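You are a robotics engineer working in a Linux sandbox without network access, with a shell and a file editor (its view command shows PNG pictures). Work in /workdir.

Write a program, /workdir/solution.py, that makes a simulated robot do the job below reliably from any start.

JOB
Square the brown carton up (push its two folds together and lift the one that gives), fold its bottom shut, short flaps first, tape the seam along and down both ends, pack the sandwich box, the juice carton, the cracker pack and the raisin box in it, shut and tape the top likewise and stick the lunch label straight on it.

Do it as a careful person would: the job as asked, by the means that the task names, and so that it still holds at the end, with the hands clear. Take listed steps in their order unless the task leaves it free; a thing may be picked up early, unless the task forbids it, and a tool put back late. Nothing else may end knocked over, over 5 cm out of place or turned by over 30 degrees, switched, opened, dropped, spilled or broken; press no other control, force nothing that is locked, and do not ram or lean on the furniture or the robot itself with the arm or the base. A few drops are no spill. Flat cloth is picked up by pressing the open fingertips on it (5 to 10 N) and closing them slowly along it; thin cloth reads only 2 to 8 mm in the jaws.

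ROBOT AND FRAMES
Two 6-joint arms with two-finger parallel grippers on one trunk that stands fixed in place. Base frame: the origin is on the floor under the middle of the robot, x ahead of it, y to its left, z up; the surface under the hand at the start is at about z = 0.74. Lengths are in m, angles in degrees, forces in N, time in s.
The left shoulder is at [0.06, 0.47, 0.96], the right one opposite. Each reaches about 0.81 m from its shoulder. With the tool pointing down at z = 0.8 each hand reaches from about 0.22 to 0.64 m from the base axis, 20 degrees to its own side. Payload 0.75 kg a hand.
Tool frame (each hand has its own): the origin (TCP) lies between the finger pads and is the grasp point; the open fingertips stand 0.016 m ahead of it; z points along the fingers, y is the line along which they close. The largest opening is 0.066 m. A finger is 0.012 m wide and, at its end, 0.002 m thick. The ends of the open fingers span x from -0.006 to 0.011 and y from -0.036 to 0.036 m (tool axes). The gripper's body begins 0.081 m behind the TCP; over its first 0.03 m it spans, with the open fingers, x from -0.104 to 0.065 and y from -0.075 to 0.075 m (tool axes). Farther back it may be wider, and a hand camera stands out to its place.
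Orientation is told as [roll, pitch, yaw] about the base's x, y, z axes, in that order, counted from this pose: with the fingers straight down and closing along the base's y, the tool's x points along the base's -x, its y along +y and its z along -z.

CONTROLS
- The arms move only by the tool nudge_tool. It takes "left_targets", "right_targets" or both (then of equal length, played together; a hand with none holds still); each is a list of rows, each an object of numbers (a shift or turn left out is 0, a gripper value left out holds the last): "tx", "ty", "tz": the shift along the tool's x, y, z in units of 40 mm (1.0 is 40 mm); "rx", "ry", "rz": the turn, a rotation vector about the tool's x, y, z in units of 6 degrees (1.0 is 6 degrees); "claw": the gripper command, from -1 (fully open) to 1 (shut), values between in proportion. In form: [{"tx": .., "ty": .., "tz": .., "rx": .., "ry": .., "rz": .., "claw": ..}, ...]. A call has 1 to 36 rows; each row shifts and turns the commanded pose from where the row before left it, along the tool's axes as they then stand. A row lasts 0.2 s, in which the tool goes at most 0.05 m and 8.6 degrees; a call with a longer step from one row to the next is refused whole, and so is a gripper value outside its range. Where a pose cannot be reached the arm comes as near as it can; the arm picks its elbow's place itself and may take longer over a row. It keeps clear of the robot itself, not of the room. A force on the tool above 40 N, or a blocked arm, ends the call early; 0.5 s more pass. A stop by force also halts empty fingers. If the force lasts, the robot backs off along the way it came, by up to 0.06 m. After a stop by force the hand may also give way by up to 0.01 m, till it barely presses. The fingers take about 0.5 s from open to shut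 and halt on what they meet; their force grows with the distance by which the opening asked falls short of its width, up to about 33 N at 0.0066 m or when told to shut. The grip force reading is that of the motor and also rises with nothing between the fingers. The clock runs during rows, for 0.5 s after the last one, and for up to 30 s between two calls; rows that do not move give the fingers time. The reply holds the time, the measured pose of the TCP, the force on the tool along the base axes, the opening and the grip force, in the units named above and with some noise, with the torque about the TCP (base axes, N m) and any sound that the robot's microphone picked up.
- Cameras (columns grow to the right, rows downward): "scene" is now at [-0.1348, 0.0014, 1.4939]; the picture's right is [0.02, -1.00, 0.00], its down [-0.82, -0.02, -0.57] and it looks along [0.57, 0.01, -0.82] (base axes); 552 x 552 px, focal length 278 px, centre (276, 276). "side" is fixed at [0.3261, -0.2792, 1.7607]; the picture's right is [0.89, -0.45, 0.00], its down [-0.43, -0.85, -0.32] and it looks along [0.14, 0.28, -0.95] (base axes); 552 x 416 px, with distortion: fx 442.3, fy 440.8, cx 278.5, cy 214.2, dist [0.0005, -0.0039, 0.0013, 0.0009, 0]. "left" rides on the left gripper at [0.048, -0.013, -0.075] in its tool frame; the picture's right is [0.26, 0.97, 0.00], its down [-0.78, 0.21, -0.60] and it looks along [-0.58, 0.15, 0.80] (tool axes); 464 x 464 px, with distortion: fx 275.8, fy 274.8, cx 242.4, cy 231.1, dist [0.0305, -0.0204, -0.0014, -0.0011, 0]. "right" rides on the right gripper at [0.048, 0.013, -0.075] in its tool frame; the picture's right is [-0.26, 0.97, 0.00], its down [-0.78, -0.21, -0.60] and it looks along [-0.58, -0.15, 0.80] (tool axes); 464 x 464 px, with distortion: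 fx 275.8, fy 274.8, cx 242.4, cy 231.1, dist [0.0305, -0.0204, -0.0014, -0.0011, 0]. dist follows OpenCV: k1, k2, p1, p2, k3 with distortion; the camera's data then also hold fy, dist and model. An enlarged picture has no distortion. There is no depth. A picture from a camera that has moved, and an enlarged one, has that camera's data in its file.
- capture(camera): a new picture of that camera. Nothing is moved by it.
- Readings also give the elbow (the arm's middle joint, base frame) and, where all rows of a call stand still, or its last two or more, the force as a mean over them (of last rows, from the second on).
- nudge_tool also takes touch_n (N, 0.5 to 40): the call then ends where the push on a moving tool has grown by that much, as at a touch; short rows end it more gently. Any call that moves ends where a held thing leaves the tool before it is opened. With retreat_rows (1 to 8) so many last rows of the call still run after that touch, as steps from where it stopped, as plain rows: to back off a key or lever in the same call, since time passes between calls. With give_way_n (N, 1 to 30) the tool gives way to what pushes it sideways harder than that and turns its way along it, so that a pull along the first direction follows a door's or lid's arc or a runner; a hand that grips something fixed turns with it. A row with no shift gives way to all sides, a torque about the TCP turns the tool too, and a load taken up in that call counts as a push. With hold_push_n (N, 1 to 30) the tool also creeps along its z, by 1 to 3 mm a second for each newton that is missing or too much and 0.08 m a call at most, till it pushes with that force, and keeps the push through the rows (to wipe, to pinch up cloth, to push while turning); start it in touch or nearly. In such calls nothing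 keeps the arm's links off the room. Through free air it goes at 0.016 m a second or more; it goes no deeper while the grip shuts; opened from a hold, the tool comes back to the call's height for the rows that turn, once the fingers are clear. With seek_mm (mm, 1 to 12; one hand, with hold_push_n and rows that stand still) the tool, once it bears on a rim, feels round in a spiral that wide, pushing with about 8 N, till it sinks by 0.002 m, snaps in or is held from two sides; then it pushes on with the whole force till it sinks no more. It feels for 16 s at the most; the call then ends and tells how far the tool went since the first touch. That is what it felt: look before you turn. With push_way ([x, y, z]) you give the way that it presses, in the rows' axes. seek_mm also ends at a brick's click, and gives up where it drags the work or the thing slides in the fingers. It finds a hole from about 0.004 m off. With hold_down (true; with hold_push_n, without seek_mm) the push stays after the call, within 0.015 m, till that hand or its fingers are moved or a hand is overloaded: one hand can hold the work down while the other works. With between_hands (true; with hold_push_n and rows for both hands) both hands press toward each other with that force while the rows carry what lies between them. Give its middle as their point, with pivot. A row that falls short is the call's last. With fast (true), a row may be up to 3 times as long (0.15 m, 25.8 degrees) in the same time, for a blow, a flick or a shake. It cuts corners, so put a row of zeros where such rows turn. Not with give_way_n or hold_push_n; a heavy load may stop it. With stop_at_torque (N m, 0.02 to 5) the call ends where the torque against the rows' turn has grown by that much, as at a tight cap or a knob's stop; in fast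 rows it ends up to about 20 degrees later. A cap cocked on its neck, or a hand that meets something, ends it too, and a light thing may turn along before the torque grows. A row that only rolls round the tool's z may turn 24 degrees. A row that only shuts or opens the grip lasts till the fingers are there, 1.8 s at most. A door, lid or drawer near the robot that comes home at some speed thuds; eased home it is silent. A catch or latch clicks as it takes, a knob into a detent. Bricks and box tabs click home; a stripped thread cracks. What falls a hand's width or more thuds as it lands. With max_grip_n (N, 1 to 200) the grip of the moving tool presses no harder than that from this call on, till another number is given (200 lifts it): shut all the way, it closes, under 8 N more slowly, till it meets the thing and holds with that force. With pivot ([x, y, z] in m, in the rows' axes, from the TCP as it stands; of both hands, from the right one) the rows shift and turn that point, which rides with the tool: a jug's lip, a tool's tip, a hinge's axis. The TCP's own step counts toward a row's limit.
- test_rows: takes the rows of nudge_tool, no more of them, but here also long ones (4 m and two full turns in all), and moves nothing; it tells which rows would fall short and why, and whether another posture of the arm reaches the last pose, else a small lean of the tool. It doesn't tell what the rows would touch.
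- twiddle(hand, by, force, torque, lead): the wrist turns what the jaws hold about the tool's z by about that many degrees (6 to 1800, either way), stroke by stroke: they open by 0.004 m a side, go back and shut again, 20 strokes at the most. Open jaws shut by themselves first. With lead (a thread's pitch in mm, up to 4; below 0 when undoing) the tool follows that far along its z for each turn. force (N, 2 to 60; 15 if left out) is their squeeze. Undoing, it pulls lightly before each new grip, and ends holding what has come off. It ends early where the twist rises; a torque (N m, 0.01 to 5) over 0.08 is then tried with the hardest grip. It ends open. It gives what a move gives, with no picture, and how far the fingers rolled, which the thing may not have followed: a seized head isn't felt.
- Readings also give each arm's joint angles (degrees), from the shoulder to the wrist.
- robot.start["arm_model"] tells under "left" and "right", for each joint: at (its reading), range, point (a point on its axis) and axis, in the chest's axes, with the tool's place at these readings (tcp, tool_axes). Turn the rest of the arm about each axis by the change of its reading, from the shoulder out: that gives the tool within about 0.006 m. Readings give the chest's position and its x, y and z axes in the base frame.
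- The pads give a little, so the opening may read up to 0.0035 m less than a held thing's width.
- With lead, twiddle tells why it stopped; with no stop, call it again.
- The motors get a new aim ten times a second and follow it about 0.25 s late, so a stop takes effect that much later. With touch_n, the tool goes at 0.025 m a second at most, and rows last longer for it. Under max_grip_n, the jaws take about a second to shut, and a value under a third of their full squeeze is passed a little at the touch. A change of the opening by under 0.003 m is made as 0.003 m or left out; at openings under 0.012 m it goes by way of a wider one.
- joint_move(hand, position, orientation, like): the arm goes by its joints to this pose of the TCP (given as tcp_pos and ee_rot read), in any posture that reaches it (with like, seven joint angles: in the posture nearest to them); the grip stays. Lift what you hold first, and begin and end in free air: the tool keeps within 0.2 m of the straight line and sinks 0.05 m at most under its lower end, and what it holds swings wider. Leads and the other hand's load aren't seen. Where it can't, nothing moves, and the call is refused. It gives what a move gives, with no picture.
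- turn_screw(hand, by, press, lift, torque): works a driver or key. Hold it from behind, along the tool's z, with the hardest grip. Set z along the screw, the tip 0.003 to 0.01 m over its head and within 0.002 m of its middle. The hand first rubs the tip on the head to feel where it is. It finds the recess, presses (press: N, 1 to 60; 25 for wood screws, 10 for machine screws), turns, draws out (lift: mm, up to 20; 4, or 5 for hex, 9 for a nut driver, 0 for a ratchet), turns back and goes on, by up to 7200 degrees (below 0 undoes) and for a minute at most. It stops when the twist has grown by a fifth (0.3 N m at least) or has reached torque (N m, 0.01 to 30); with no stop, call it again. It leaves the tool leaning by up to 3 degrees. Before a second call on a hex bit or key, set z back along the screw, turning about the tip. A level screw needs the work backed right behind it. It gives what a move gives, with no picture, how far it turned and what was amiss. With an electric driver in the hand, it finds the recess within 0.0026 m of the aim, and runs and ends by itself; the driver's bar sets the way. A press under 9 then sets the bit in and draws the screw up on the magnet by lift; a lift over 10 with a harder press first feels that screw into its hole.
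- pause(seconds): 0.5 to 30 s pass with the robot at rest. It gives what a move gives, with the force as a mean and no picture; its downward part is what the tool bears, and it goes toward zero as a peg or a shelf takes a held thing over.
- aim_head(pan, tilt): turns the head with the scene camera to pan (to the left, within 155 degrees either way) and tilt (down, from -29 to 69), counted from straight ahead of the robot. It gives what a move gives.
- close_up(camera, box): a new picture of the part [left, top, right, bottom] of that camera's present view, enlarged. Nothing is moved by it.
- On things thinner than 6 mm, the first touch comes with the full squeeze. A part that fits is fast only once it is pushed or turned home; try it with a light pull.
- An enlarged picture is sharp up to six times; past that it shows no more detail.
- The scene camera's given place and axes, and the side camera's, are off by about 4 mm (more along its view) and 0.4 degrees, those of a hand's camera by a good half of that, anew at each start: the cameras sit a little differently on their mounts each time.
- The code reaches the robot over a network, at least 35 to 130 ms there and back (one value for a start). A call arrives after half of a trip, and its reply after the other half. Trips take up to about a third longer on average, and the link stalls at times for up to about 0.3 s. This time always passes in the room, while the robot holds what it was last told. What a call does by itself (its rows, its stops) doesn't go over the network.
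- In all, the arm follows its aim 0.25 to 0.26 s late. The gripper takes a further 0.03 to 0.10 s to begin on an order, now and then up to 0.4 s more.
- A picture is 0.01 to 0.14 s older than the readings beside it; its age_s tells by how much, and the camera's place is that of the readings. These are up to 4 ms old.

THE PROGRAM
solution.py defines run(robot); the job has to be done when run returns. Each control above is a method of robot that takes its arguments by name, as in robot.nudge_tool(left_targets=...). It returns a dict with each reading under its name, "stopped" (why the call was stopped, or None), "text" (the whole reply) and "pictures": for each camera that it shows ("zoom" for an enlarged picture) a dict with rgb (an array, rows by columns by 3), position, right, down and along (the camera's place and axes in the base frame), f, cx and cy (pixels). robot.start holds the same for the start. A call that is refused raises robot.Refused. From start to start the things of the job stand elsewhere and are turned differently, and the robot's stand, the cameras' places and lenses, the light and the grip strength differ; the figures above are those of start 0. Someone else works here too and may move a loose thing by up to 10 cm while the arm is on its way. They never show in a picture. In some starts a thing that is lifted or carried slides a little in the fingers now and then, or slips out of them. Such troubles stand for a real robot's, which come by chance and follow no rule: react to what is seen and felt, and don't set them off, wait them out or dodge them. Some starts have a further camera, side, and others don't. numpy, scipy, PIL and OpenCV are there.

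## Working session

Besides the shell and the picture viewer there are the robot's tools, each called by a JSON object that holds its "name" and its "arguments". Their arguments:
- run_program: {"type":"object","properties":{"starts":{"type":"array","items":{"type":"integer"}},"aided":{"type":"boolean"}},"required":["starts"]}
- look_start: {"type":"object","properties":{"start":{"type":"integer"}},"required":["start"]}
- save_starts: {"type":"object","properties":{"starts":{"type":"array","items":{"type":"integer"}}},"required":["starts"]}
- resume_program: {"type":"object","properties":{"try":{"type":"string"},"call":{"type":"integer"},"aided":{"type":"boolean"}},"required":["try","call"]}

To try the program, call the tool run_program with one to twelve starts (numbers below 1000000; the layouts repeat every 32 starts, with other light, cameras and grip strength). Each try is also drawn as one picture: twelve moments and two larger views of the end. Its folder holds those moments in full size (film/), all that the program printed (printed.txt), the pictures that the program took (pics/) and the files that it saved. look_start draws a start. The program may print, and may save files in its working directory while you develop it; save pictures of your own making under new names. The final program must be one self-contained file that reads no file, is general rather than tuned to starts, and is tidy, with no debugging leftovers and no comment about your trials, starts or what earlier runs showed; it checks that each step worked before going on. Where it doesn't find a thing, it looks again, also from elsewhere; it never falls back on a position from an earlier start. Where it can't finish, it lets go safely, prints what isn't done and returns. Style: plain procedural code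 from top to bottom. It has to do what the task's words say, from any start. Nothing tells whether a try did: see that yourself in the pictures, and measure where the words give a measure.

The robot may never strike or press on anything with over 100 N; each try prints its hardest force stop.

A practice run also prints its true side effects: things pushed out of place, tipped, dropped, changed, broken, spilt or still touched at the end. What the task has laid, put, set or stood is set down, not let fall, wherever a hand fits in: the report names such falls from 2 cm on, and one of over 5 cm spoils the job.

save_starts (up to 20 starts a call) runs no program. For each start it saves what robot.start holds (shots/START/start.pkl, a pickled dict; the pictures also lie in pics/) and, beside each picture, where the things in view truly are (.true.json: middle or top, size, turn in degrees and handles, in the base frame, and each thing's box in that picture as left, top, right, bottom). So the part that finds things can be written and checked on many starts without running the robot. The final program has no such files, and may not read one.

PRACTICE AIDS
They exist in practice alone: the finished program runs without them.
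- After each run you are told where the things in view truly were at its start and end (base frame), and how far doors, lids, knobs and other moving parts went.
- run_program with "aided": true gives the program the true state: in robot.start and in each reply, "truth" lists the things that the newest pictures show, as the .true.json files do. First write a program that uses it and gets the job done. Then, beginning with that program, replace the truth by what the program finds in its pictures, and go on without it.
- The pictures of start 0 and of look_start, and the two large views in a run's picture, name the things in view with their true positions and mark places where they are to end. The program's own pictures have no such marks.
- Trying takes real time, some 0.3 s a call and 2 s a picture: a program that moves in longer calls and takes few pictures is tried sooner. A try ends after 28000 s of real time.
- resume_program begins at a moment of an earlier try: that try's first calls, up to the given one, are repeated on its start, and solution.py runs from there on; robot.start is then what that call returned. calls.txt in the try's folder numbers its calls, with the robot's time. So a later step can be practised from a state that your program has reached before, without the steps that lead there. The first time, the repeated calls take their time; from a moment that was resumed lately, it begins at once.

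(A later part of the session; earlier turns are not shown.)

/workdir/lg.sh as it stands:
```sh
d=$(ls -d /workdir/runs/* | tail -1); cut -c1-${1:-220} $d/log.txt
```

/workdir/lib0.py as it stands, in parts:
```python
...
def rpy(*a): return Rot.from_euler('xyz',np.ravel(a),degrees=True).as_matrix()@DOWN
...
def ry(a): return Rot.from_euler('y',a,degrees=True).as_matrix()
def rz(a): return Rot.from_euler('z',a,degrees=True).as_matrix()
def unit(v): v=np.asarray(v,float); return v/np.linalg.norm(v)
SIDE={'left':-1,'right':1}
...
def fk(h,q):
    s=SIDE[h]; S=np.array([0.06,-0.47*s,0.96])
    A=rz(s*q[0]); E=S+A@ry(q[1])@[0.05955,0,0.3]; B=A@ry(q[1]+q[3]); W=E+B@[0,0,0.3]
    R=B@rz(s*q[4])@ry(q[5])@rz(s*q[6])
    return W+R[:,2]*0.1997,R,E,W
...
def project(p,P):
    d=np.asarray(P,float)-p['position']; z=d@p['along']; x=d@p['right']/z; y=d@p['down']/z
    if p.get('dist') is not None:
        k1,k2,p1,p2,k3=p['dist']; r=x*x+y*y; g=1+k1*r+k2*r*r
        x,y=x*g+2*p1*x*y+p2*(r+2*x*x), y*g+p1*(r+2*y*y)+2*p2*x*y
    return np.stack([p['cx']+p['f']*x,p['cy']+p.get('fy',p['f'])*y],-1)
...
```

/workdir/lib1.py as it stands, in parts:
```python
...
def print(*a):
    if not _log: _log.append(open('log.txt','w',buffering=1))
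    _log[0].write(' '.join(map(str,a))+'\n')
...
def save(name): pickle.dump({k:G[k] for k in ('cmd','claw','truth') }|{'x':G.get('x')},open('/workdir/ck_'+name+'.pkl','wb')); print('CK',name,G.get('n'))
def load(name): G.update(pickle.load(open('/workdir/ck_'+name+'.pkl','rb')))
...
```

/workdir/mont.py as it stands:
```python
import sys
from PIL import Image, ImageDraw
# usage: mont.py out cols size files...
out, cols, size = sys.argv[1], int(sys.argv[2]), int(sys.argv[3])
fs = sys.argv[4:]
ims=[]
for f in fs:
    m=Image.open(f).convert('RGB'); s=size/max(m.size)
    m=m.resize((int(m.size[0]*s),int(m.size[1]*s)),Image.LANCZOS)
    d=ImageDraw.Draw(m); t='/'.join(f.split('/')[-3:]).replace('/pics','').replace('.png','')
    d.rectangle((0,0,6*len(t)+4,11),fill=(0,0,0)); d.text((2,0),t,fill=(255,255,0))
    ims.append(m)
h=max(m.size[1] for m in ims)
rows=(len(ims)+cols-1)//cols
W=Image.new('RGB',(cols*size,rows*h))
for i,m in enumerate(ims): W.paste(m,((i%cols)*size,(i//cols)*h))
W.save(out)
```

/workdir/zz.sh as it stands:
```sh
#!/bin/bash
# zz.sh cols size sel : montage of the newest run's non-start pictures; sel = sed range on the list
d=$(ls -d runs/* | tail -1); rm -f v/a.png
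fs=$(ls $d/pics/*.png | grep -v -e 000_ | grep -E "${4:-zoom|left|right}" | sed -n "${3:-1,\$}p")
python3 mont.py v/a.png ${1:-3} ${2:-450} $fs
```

View /workdir/v/a.png

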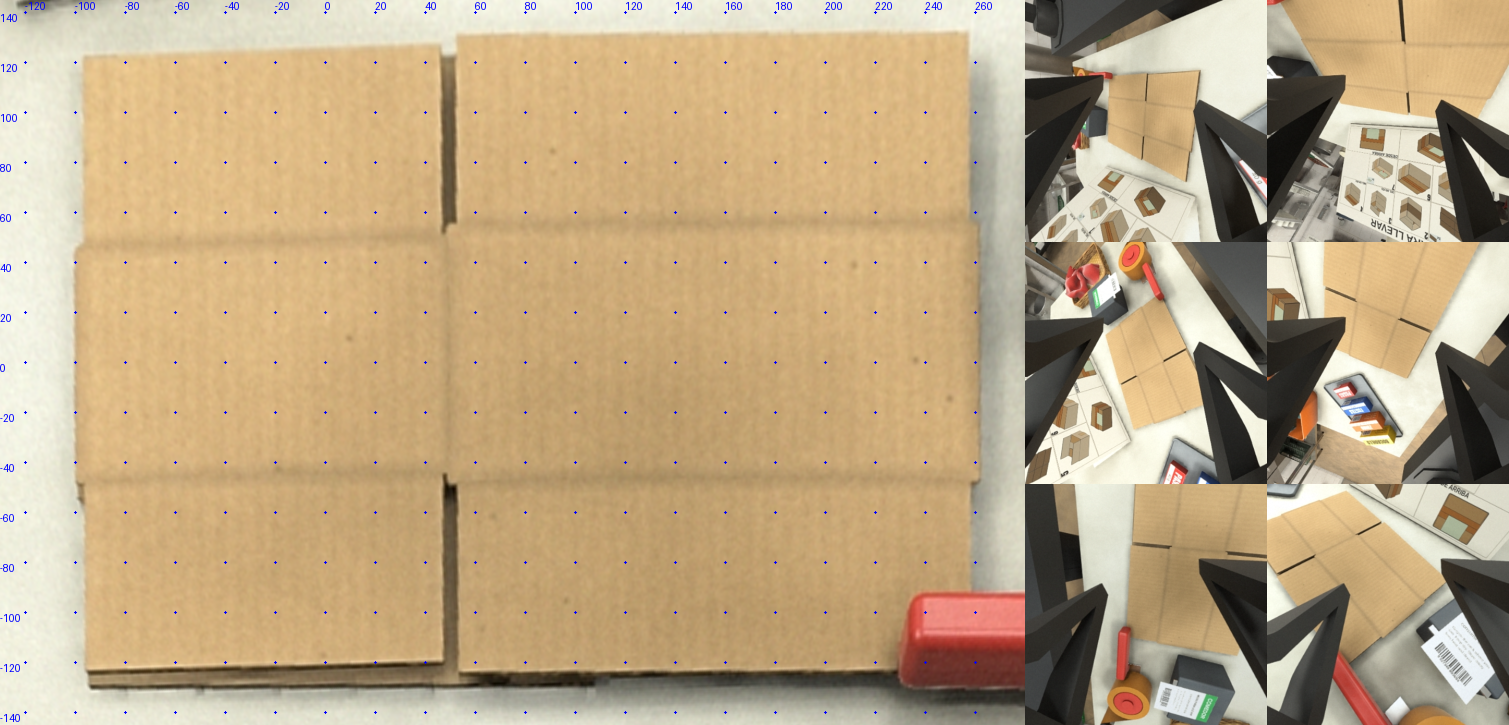

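```bash
cd /workdir; cat > vis0.py <<'E'
import cv2
from scipy.ndimage import map_coordinates
BOX=np.array([[i,j,k] for i in (0,1) for j in (0,1) for k in (0,1)],float)
EDGES=np.array([(a,b) for a in range(8) for b in range(a) if np.abs(BOX[a]-BOX[b]).sum()==1])
def slab(o,a,b,c): return np.asarray(o)+BOX@np.array([a,b,c])
def flat_model():
    up=np.array([0.15,0,0.0052]); t=np.array([0,0,0.004]); out=[]
    for o,a,hw,fw in (([-0.105,0,0],np.array([0.21,0,0]),0.0505,0.1275),([0.105,0,0],up,0.0505,0.1235),([-0.105,0,0.004],up,0.0505,0.1235),([0.045,0,0.0092],np.array([0.21,0,0]),0.0505,0.1275)):
        o=np.array(o); out.append(slab(o-[0,hw,0],a,[0,2*hw,0],t))
        out.append(slab(o+unit(a)*0.003-[0,fw,0],a-unit(a)*0.006,[0,2*fw,0],t))
    return np.array(out)
def chroma(rgb):
    f=cv2.GaussianBlur(rgb.astype(np.float32),(0,0),0.7); s=f.sum(2)+12
    return (f[...,0]-f[...,2])/s,(f[...,0]-f[...,1])/s,s/3
def outline(p,solids,step=5):
    uv=project(p,solids); H,W=p['rgb'].shape[:2]; hulls=[]
    idx=[];ts=[];nrm=[];pts=[]
    for k,c in enumerate(uv):
        h=cv2.convexHull(c.astype(np.float32),returnPoints=False).ravel(); a=c[h]; b=np.roll(a,-1,0); d=b-a; L=np.linalg.norm(d,axis=1)+1e-9
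        n=np.c_[d[:,1],-d[:,0]]/L[:,None]; n*=np.sign(((a-c.mean(0))*n).sum(1))[:,None]; hulls.append((n,(a*n).sum(1)))
        for i in range(len(h)):
            m=int(min(L[i],600)/step); t=(np.arange(m)+0.5)/max(m,1)
            idx+=[(k,h[i],h[(i+1)%len(h)])]*m; ts+=list(t); nrm+=[n[i]]*m
    idx=np.array(idx); ts=np.array(ts)[:,None]; nrm=np.array(nrm)
    at=lambda s: s[idx[:,0],idx[:,1]]*(1-ts)+s[idx[:,0],idx[:,2]]*ts
    pts=project(p,at(solids)); keep=(pts[:,0]>3)&(pts[:,0]<W-3)&(pts[:,1]>3)&(pts[:,1]<H-3)
    for k,(n,o) in enumerate(hulls): keep&=((((pts+nrm*0.4)@n.T-o).max(1)>0)|(idx[:,0]==k))
    idx,ts=idx[keep],ts[keep]
    return at,pts[keep],nrm[keep]
def edge_offsets(score,ok,pts,nrm,reach):
    s=np.arange(-reach-3,reach+3.01,0.5); q=pts[:,None]+nrm[:,None]*s[None,:,None]-0.5
    v=map_coordinates(score,[q[...,1],q[...,0]],order=1,mode='nearest'); g=map_coordinates(ok,[q[...,1],q[...,0]],order=1,cval=0)
    cross=(v[:,6:-7]>0)&(v[:,7:-6]<=0)&(v[:,0:-13]>0)&(v[:,13:]<0)&(g[:,0:-13]>0.9)&(g[:,13:]>0.9)&(g[:,6:-7]>0.9)
    pos=s[6:-7]+0.5*v[:,6:-7]/np.maximum(v[:,6:-7]-v[:,7:-6],1e-6)
    k=np.where(cross,np.abs(pos),1e3).argmin(1); i=np.arange(len(k))
    return pos[i,k],cross[i,k]
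def moved(p,x,about):
    D=Rot.from_rotvec(x[3:6]).as_matrix(); q=dict(p); q['position']=D@(p['position']-about)+about+x[:3]
    for k in ('right','down','along'): q[k]=D@p[k]
    return q
def fit(views,x,sig,reaches):
    """views: list of (func(x)->(pic,solids), score, ok)"""
    x0=np.array(x,float); x=x0.copy(); sig=np.array(sig,float)
    for reach in reaches:
        Js=[];rs=[];tot=0
        for f,score,ok in views:
            p,S=f(x); at,pts,nrm=outline(p,S); off,good=edge_offsets(score,ok,pts,nrm,reach); tot+=len(pts)
            J=[]
            for i in range(len(x)):
                y=x.copy(); y[i]+=sig[i]*0.01; p2,S2=f(y); J.append(((project(p2,at(S2))-pts)*nrm).sum(1)*100)
            Js.append(np.array(J).T[good]); rs.append(off[good])
        J=np.vstack(Js); r=np.concatenate(rs); d=np.zeros(len(x))
        for _ in range(8):
            w=1/(1+((r-J@d)/max(0.7,reach/6))**2)**2/9
            Hs=J.T@(J*w[:,None])+np.eye(len(x)); d=np.linalg.solve(Hs,J.T@(w*r)-(x-x0)/sig)
        x+=d*sig
    e=r-J@d
    return x,dict(n=int((np.abs(e)<1.2).sum()),tot=tot,rms=float(np.sqrt(np.mean(np.minimum(e**2,4)))),H=(Hs-np.eye(len(x)))/np.outer(sig,sig))
def carton_score(p,S):
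    c,rg,v=chroma(p['rgb']); m=np.zeros(c.shape,np.uint8)
    for s in project(p,S): cv2.fillConvexPoly(m,cv2.convexHull(np.round(s).astype(np.int32)),1)
    lit=v>0.45*np.percentile(v,85)
    ci=np.median(c[(m>0)&lit]); vi=np.median(v[(m>0)&lit]); ring=(cv2.dilate(m,np.ones((61,61),np.uint8))>0)&(m==0)&(v>0.9*vi)
    co=np.percentile(c[ring],30)
    return (c-(ci+co)/2).astype(np.float32),((v>0.4*vi)&(rg<np.median(rg[(m>0)&lit])+0.09)).astype(np.float32)
def draw(p,S,name=None):
    im=p['rgb'].copy()
    for a in outline(p,S,3)[1]: cv2.circle(im,(int(a[0]),int(a[1])),1,(0,0,255),-1)
    return im
E
cat > cal1.py <<'E'
exec(open('lib0.py').read()); exec(open('vis0.py').read())
from PIL import Image
res={}; ims=[]
for s in (8,12,13):
    data,T=pickle.load(open(f'runs/007_start{s}/calib.pkl','rb'))
    c=T['brown carton']; C=np.array(c['centre']); C[2]=0.74
    S=flat_model()@rz(c['yaw']).T+C; res[s]=[]
    for h,p,m in data:
        about=np.array(m[h+'_tcp_pos']) if m else p['position']
        sc,ok=carton_score(p,S)
        f=lambda x:(moved(p,x,about),S)
        x,info=fit([(f,sc,ok)],np.zeros(6),[0.008]*3+[0.07 if m else 0.007]*3,[40,40,30,20,12,8,5,3,3])
        res[s].append((h,x,info,m))
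        if s==8 and len(res[s])%3==0 or h=='scene':
            R=rpy(m[h+'_ee_rot']) if m else np.eye(3)
            print(s,h,(x[:3]*1000).round(1),np.degrees(R.T@x[3:]).round(1),info['n'],info['tot'],round(info['rms'],2),np.round(m[h+'_joint angles']) if m else '')
            if m: ims.append(cv2.resize(draw(*f(x)),(300,300),interpolation=cv2.INTER_AREA))
pickle.dump(res,open('cal1.pkl','wb'))
Image.fromarray(np.vstack([np.hstack(ims[i:i+4]) for i in (0,8)])).save('v/a.png')
E
python3 cal1.py
```

```text
8 scene [ 0.6 -3.5  0.7] [-0.1 -0.  -0.1] 194 299 0.57 
8 scene [ 0.  -2.9 -0.3] [-0.1  0.  -0.1] 198 304 0.58 
8 scene [ 0.8 -3.2  2.4] [-0.1 -0.1 -0.1] 160 257 0.49 
8 left [-6.3  0.2  1.4] [-2.1  0.6  4.6] 182 209 0.38 [35. 19.  0. 79. 18. 79. -4.]
8 left [-3.9 -1.6  0.2] [-2.2 -1.8  4.3] 135 171 0.34 [ 14.  23.   0. 105.  72.  72.  59.]
8 left [-5.1 -0.1 -0.2] [-1.5 -0.3  5.6] 123 142 0.47 [ 46.  -4.   0. 111.  50.  43.  52.]
8 left [-1.5 -2.4  3.6] [-0.8 -0.8  5.5] 139 177 0.25 [ 49.  20.   0. 101.  23.  28. 120.]
8 left [-4.2  2.   3.9] [-1.   1.6  4.9] 157 175 0.37 [ 63.  13.   0.  89. -35.  62. -60.]
8 left [-2.9 -0.7  1.9] [-1.5  0.6  5.4] 109 159 0.63 [  69.    5.    0.  133. -102.   26.  -20.]
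8 left [-5.1  1.7  3. ] [-1.2  2.3  3.6] 102 172 0.86 [ 76.   8.   0. 133.  42. -45. 106.]
8 right [-2.4  3.6  1.8] [ 0.3  0.4 -1.8] 116 166 0.27 [ 30.  -5.   0. 129.  41.  49. -30.]
8 right [ 0.4  1.9 -0.1] [-0.   0.8 -1.1] 150 229 0.43 [ 27.  21.   0. 101.  55.  68.  22.]
8 right [0.7 6.  0. ] [ 0.3  0.8 -1.3] 138 192 0.69 [ 41.  32.   0.  62.  19. 102. -17.]
8 right [-3.3  3.9  0.3] [ 0.6 -0.2 -0.6] 120 158 0.54 [ 82.  38.   0.  53. -43. 110.   4.]
8 right [-0.7  5.8  1.6] [ 0.3  0.6 -1.3] 125 169 0.31 [  56.   16.    0.  107.  -31.   34. -141.]
8 right [0.1 1.9 1.2] [-0.9  0.5 -1.6] 95 164 0.41 [ 68.  15.   0. 109. -44.  33. 136.]
8 right [-2.5  1.7  1.3] [-0.7  0.3 -1.4] 100 140 0.26 [ 45.  32.   0.  65.  18.  79. 113.]
12 scene [ 0.6  4.  -3. ] [ 0.1  0.  -0. ] 151 255 0.98 
12 scene [-6.2  1.2  3.9] [ 0.1 -0.1 -0. ] 157 262 0.49 
12 scene [-0.3  3.5 -3. ] [ 0.1  0.1 -0.1] 155 258 0.45 
13 scene [5.1 2.4 3.8] [-0.2 -0.3  0.4] 148 256 0.61 
13 scene [4.3 0.5 3.7] [-0.1 -0.3  0.3] 125 266 0.97 
13 scene [5.8 3.5 2.8] [-0.1 -0.3  0.4] 180 302 0.66 
```

View /workdir/v/a.png

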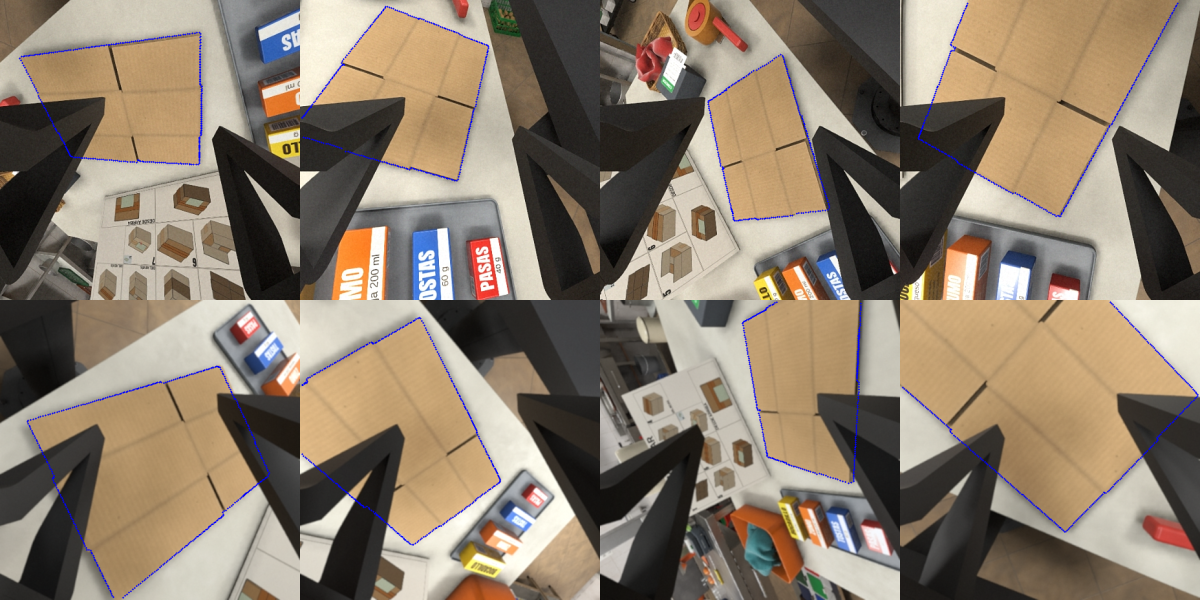

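```bash
cd /workdir; cat > cal2.py <<'E'
exec(open('lib0.py').read())
res=pickle.load(open('cal1.pkl','rb'))
def chain(h,q):
    s=SIDE[h]; S=np.array([0.06,-0.47*s,0.96]); A=rz(s*q[0]); U=A@ry(q[1]); E=S+U@[0.05955,0,0.3]; B=U@ry(q[3]); W=E+B@[0,0,0.3]
    F=B@rz(s*q[4]); H=F@ry(q[5]); R=H@rz(s*q[6]); p=W+R[:,2]*0.1997
    ax=[Z*s,A[:,1],A[:,1],B[:,2]*s,F[:,1],R[:,2]*s]; pt=[S,S,E,W,W,W]
    ms=[(1,0.8,S+U@[0.02,0,0.227]),(2,0.79,E+B@[0,0,0.106]),(3,0.32,E+B@[0,0,0.25]),(4,0.53,W+H@[0,0,0.058]),(5,0.42,W+R@[-0.034,0,0.094]),(5,0.17,W+R@[0,0,0.155])]
    tau=np.array([sum(np.cross(c-pt[j],[0,0,-9.81*m])@ax[j] for k,m,c in ms if k>=j) for j in range(6)])
    J=np.array([np.r_[np.cross(ax[j],p-pt[j]),ax[j]] for j in range(6)]).T
    return p,R,J,tau
Z=np.array([0,0,1.])
def design(h,m,use):
    q=np.array(m[h+'_joint angles']); p,R,J,tau=chain(h,q); cols=[];sig=[]
    d=np.radians(1)
    if 'off' in use: cols+=list(J.T); sig+=[1*d]*3+[4*d]*3
    if 'mount' in use:
        for i in range(3): cols.append(np.r_[R[:,i],0,0,0]); sig.append(0.01 if 'big' in use else 0.0025)
        for i in range(3): cols.append(np.r_[np.cross(R[:,i],R@[-0.048,0,0.075]),R[:,i]]); sig.append(3*d if 'big' in use else 0.25*d)
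    if 'flex' in use: cols+=[J[:,j]*tau[j] for j in range(1,6)]; sig+=[0.3*d]*2+[3*d]*3
    if 'play' in use: cols+=[J[:,j]*np.tanh(tau[j]/0.03) for j in range(3,6)]; sig+=[1*d]*3
    if 'gain' in use: cols+=[J[:,j]*np.radians(q[[0,1,3,4,5,6][j]]) for j in range(6)]; sig+=[0.02]*6
    if 'world' in use:
        cols+=list(np.eye(6)[:3])+[np.r_[np.cross(Z,p-[0.4,0,0]),Z]]; sig+=[0.001]*3+[0.3*d]
    return np.array(cols).T,np.array(sig)
if __name__=='__main__':
  for use in (['off','mount','world'],['off','mount','world','big'],['off','mount','world','flex'],['off','mount','world','play'],['off','mount','world','flex','play'],['off','mount','world','flex','play','big'],['off','mount','world','flex','play','gain']):
    print(use)
    for s in res:
        for h in SIDE:
            D=[(design(h,m,use),x,np.linalg.inv(np.linalg.inv(i['H']+np.eye(6)*1)*0.3+np.diag([0.0005**2]*3+[0.002**2]*3))) for hh,x,i,m in res[s] if hh==h and i['rms']<0.8 and i['n']>70]
            sig=D[0][0][1]; w=np.ones(len(D))
            for it in range(5):
                N=np.diag(1/sig**2)+sum(k*A.T@W@A for k,((A,_),x,W) in zip(w,D)); th=np.linalg.solve(N,sum(k*A.T@W@x for k,((A,_),x,W) in zip(w,D)))
                chi=np.array([(x-A@th)@W@(x-A@th) for (A,_),x,W in D]); w=1/(1+chi/20)
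            e=np.array([x-A@th for (A,_),x,W in D])
            print(' ',s,h[0],len(D),'chi %.1f'%np.median(chi),'mm %.1f deg %.2f'%(np.median(np.linalg.norm(e[:,:3],axis=1))*1000,np.degrees(np.median(np.linalg.norm(e[:,3:],axis=1)))), (np.degrees(th[:6]).round(1),(th[6:9]*1000).round(1),np.degrees(th[9:-4]).round(1)) if use[-1]=='play' and 'flex' in use else '')
E
python3 cal2.py | sed 's/array//g'
```

```text
['off', 'mount', 'world']
  8 l 19 chi 1.8 mm 2.5 deg 0.33 
  8 r 21 chi 2.3 mm 2.8 deg 0.60 
  12 l 18 chi 6.2 mm 3.6 deg 0.64 
  12 r 21 chi 3.1 mm 1.8 deg 0.34 
  13 l 21 chi 2.8 mm 4.3 deg 0.63 
  13 r 20 chi 5.2 mm 3.5 deg 0.59 
['off', 'mount', 'world', 'big']
  8 l 19 chi 1.8 mm 2.4 deg 0.32 
  8 r 21 chi 2.3 mm 2.8 deg 0.58 
  12 l 18 chi 6.2 mm 3.6 deg 0.62 
  12 r 21 chi 3.1 mm 1.8 deg 0.35 
  13 l 21 chi 2.8 mm 4.3 deg 0.63 
  13 r 20 chi 5.4 mm 3.6 deg 0.60 
['off', 'mount', 'world', 'flex']
  8 l 19 chi 1.5 mm 2.4 deg 0.33 
  8 r 21 chi 2.2 mm 2.8 deg 0.64 
  12 l 18 chi 4.8 mm 3.4 deg 0.65 
  12 r 21 chi 3.2 mm 1.8 deg 0.31 
  13 l 21 chi 2.6 mm 4.1 deg 0.64 
  13 r 20 chi 5.0 mm 3.6 deg 0.61 
['off', 'mount', 'world', 'play']
  8 l 19 chi 1.8 mm 2.4 deg 0.32 
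  8 r 21 chi 2.2 mm 2.7 deg 0.62 
  12 l 18 chi 6.3 mm 3.5 deg 0.66 
  12 r 21 chi 3.2 mm 1.8 deg 0.35 
  13 l 21 chi 2.8 mm 4.3 deg 0.61 
  13 r 20 chi 4.8 mm 3.4 deg 0.59 
['off', 'mount', 'world', 'flex', 'play']
  8 l 19 chi 1.5 mm 2.4 deg 0.33 (([ 0.8,  0.1, -0.3, -2. ,  0.6, -3.6]), ([ 1.4, -3.2, -1.5]), ([-0. , -0.1,  0. , -0. ,  0. ,  0.3,  0. ,  1.3, -0. ,  0. , -0.1]))
  8 r 21 chi 2.2 mm 2.8 deg 0.66 (([ 0.6,  0.4, -0.6, -0.6,  0.1, -1.2]), ([ 0.1, -0.4, -0.5]), ([-0.1,  0.1, -0. ,  0. , -0. , -0.2, -0.1, -0.4,  0. ,  0. ,  0. ]))
  12 l 18 chi 4.6 mm 3.3 deg 0.62 (([-1.3,  0.3, -0.4,  3.1,  0.3, -1.2]), ([ 1.4,  0.6, -1.3]), ([ 0.1, -0.3, -0. , -0. ,  0.1, -0.4, -0.4,  0.5,  0. ,  0.1, -0.2]))
  12 r 21 chi 3.0 mm 1.8 deg 0.32 (([ 0.1, -0.2, -0.2,  0.9, -0.9,  1.1]), ([-0.3, -0.1, -0.3]), ([ 0.1, -0. ,  0. ,  0. ,  0. ,  0.2, -0. , -0. , -0. ,  0. , -0. ]))
  13 l 21 chi 2.7 mm 4.1 deg 0.65 (([-1.2, -0.3,  0.1,  4. , -0.6, -1.3]), ([ 2. , -0.7, -3.7]), ([ 0.1, -0.1,  0. , -0. , -0. ,  0.1, -0.2, -0.8, -0. ,  0. ,  0. ]))
  13 r 20 chi 5.0 mm 3.5 deg 0.61 (([ 0.2,  0.6, -0.4, -1.7,  1.9, -1.7]), ([-2. ,  0.1,  1.6]), ([ 0.1,  0.2, -0. , -0. , -0. , -0.3, -0.2, -1.2,  0. ,  0.1, -0. ]))
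['off', 'mount', 'world', 'flex', 'play', 'big']
  8 l 19 chi 1.5 mm 2.4 deg 0.33 
  8 r 21 chi 2.2 mm 2.8 deg 0.64 
  12 l 18 chi 4.4 mm 3.3 deg 0.62 
  12 r 21 chi 3.0 mm 1.8 deg 0.33 
  13 l 21 chi 2.8 mm 4.1 deg 0.64 
  13 r 20 chi 4.9 mm 3.5 deg 0.59 
['off', 'mount', 'world', 'flex', 'play', 'gain']
  8 l 19 chi 1.3 mm 2.3 deg 0.31 
  8 r 21 chi 2.0 mm 2.8 deg 0.62 
  12 l 18 chi 4.2 mm 3.5 deg 0.61 
  12 r 21 chi 2.3 mm 2.0 deg 0.30 
  13 l 21 chi 2.5 mm 3.7 deg 0.67 
  13 r 20 chi 4.2 mm 3.4 deg 0.57 
```

```bash
cd /workdir; cat > cal3.py <<'E'
exec(open('cal2.py').read().split("if __name__")[0])
def design2(h,m,prev,use):
    A,sig=design(h,m,use); q=np.array(m[h+'_joint angles']); p,R,J,tau=chain(h,q); cols=[];s2=[]; d=np.radians(1)
    dq=(q-prev)[[0,1,3,4,5,6]]
    if 'dir' in use: cols+=[J[:,j]*np.tanh(dq[j]/2) for j in range(6)]; s2+=[0.5*d]*6
    if 'sin' in use:
        qq=np.radians(q[[0,1,3,4,5,6]]); cols+=[J[:,j]*f(qq[j]) for j in range(6) for f in (np.sin,np.cos)]; s2+=[1*d]*12
    if 'len' in use:
        _,_,E,W=fk(h,q); S=np.array([0.06,-0.47*SIDE[h],0.96]); cols+=[np.r_[unit(E-S),0,0,0],np.r_[unit(W-E),0,0,0]]; s2+=[0.003]*2
    if 'base' in use: cols+=list(np.eye(6)[:3])+[np.r_[np.cross(a,p-[0.06,-0.47*SIDE[h],0.96]),a] for a in np.eye(3)[:2]]; s2+=[0.004]*3+[0.5*d]*2
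    if 'bias' in use: cols+=[np.r_[R@[-0.58,-0.15*SIDE[h],0.8],0,0,0]*(p[2]-0.66)]; s2+=[0.02]
    return (np.hstack([A,np.array(cols).T]),np.r_[sig,s2]) if cols else (A,sig)
b=['off','mount','world']
for extra in ([],['dir'],['sin'],['len'],['base'],['bias'],['dir','flex','play'],['dir','flex','play','base','len','sin']):
    use=b+extra; out=[]
    for s in res:
        for h in SIDE:
            V=[v for v in res[s] if v[0]==h]; prev=[np.array([6,-31,0,121,0,90,6])]+[np.array(v[3][h+'_joint angles']) for v in V]
            D=[(design2(h,m,pv,use),x,np.linalg.inv(np.linalg.inv(i['H']+np.eye(6)*1)*0.1+np.diag([0.0003**2]*3+[0.001**2]*3))) for (hh,x,i,m),pv in zip(V,prev) if i['rms']<0.6 and i['n']>70]
            sig=D[0][0][1]; w=np.ones(len(D))
            for it in range(5):
                N=np.diag(1/sig**2)+sum(k*A.T@W@A for k,((A,_),x,W) in zip(w,D)); th=np.linalg.solve(N,sum(k*A.T@W@x for k,((A,_),x,W) in zip(w,D)))
                chi=np.array([(x-A@th)@W@(x-A@th) for (A,_),x,W in D]); w=1/(1+chi/20)
            e=np.array([x-A@th for (A,_),x,W in D])
            out.append('%4.1f/%.1f/%.2f'%(np.median(chi),np.median(np.linalg.norm(e[:,:3],axis=1))*1000,np.degrees(np.median(np.linalg.norm(e[:,3:],axis=1)))))
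            if extra==['dir']: print(np.degrees(th[-6:]).round(2))
    print(*out,extra)
E
python3 cal3.py
```

```text
 5.4/2.4/0.34  6.5/2.5/0.63 19.4/3.5/0.61  9.2/2.0/0.35  6.9/3.4/0.50 14.4/3.3/0.57 []
[ 0.02 -0.02  0.02 -0.    0.01 -0.02]
[0.02 0.01 0.02 0.01 0.04 0.05]
[-0.02  0.02  0.06 -0.02  0.06  0.08]
[0.06 0.04 0.04 0.01 0.01 0.06]
[-0.    0.02 -0.01 -0.01  0.    0.07]
[ 0.07 -0.06  0.04  0.04  0.03 -0.06]
 4.1/2.4/0.37  5.7/2.5/0.60 14.6/3.4/0.65  7.8/2.0/0.32  7.8/3.4/0.47 10.9/3.1/0.56 ['dir']
 3.2/2.0/0.32  4.9/2.7/0.51 13.4/3.3/0.68  5.8/1.9/0.29  6.7/2.6/0.48 13.1/3.0/0.54 ['sin']
 4.5/2.1/0.34  5.1/2.5/0.58 19.5/3.2/0.59  8.8/2.0/0.35  6.7/3.4/0.47 10.2/3.0/0.51 ['len']
 4.9/2.3/0.32  6.2/2.3/0.52  6.4/2.9/0.45  8.0/2.3/0.40  7.0/3.3/0.49  8.8/2.6/0.50 ['base']
 4.9/2.4/0.34  6.9/2.5/0.63 20.2/3.4/0.61  9.1/2.0/0.35  6.6/3.5/0.50 14.2/3.3/0.57 ['bias']
 3.8/2.3/0.33  5.0/2.4/0.61 11.9/3.1/0.60  8.0/2.0/0.28  6.5/3.5/0.50  9.9/3.1/0.54 ['dir', 'flex', 'play']
 2.0/2.0/0.25  3.4/2.4/0.49  3.2/2.5/0.46  4.2/2.0/0.31  2.6/2.5/0.41  3.0/2.2/0.37 ['dir', 'flex', 'play', 'base', 'len', 'sin']
```

```bash
cd /workdir
cat > cal4.py <<'E'
exec(open('cal2.py').read().split("if __name__")[0])
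import matplotlib
E
cat > cal4.py <<'E'
exec(open('cal2.py').read().split("if __name__")[0])
I=[0,1,3,4,5,6]
for s in res:
    for h in SIDE:
        V=[v for v in res[s] if v[0]==h]; prev=[np.array([6,-31,0,121,0,90,6])]+[np.array(v[3][h+'_joint angles']) for v in V]
        E=[];T=[];D=[]
        for (hh,x,i,m),pv in zip(V,prev):
            q=np.array(m[h+'_joint angles']); E.append((q-m['target'][2])[I]); T.append(chain(h,q)[3]); D.append((q-pv)[I])
        E,T,D=map(np.array,(E,T,D)); o=[]
        for j in range(6):
            k=(np.abs(D[:,j])>3)&(np.abs(E[:,j])<5); A=np.c_[T[k,j],np.sign(D[k,j])]
            c=np.linalg.lstsq(A,E[k,j],rcond=1e-6)[0]; o.append('%5.2f %5.2f (%.2f)'%(*c,np.std(E[k,j]-A@c)))
        print(s,h[0],' | '.join(o))
print(np.abs(T).mean(0))
E
python3 cal4.py
```

```text
8 l  0.00 -0.13 (0.09) |  0.11 -0.66 (0.12) |  0.09 -0.35 (0.15) |  0.51 -0.16 (0.19) |  0.12 -0.21 (0.22) | -0.13 -0.12 (0.22)
8 r  0.00 -0.10 (0.11) |  0.11 -0.69 (0.13) |  0.09 -0.38 (0.18) |  0.50 -0.11 (0.18) |  0.20 -0.14 (0.18) |  0.44 -0.13 (0.21)
12 l  0.00 -0.10 (0.08) |  0.11 -0.63 (0.12) |  0.09 -0.36 (0.17) |  0.53 -0.13 (0.51) |  0.18 -0.18 (0.18) | -0.66 -0.00 (0.52)
12 r  0.00 -0.07 (0.16) |  0.11 -0.71 (0.22) |  0.09 -0.48 (0.23) |  0.49 -0.15 (0.27) |  0.46 -0.23 (0.20) |  0.68 -0.16 (0.23)
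13 l  0.00 -0.06 (0.12) |  0.11 -0.70 (0.17) |  0.09 -0.47 (0.19) |  0.44 -0.10 (0.24) |  0.16 -0.20 (0.19) |  0.99 -0.19 (0.24)
13 r  0.00 -0.06 (0.13) |  0.11 -0.72 (0.23) |  0.09 -0.49 (0.15) |  0.57 -0.21 (0.20) |  0.11 -0.20 (0.16) |  1.27 -0.07 (0.24)
[0.     9.013  4.6426 0.3685 0.2774 0.0517]
```

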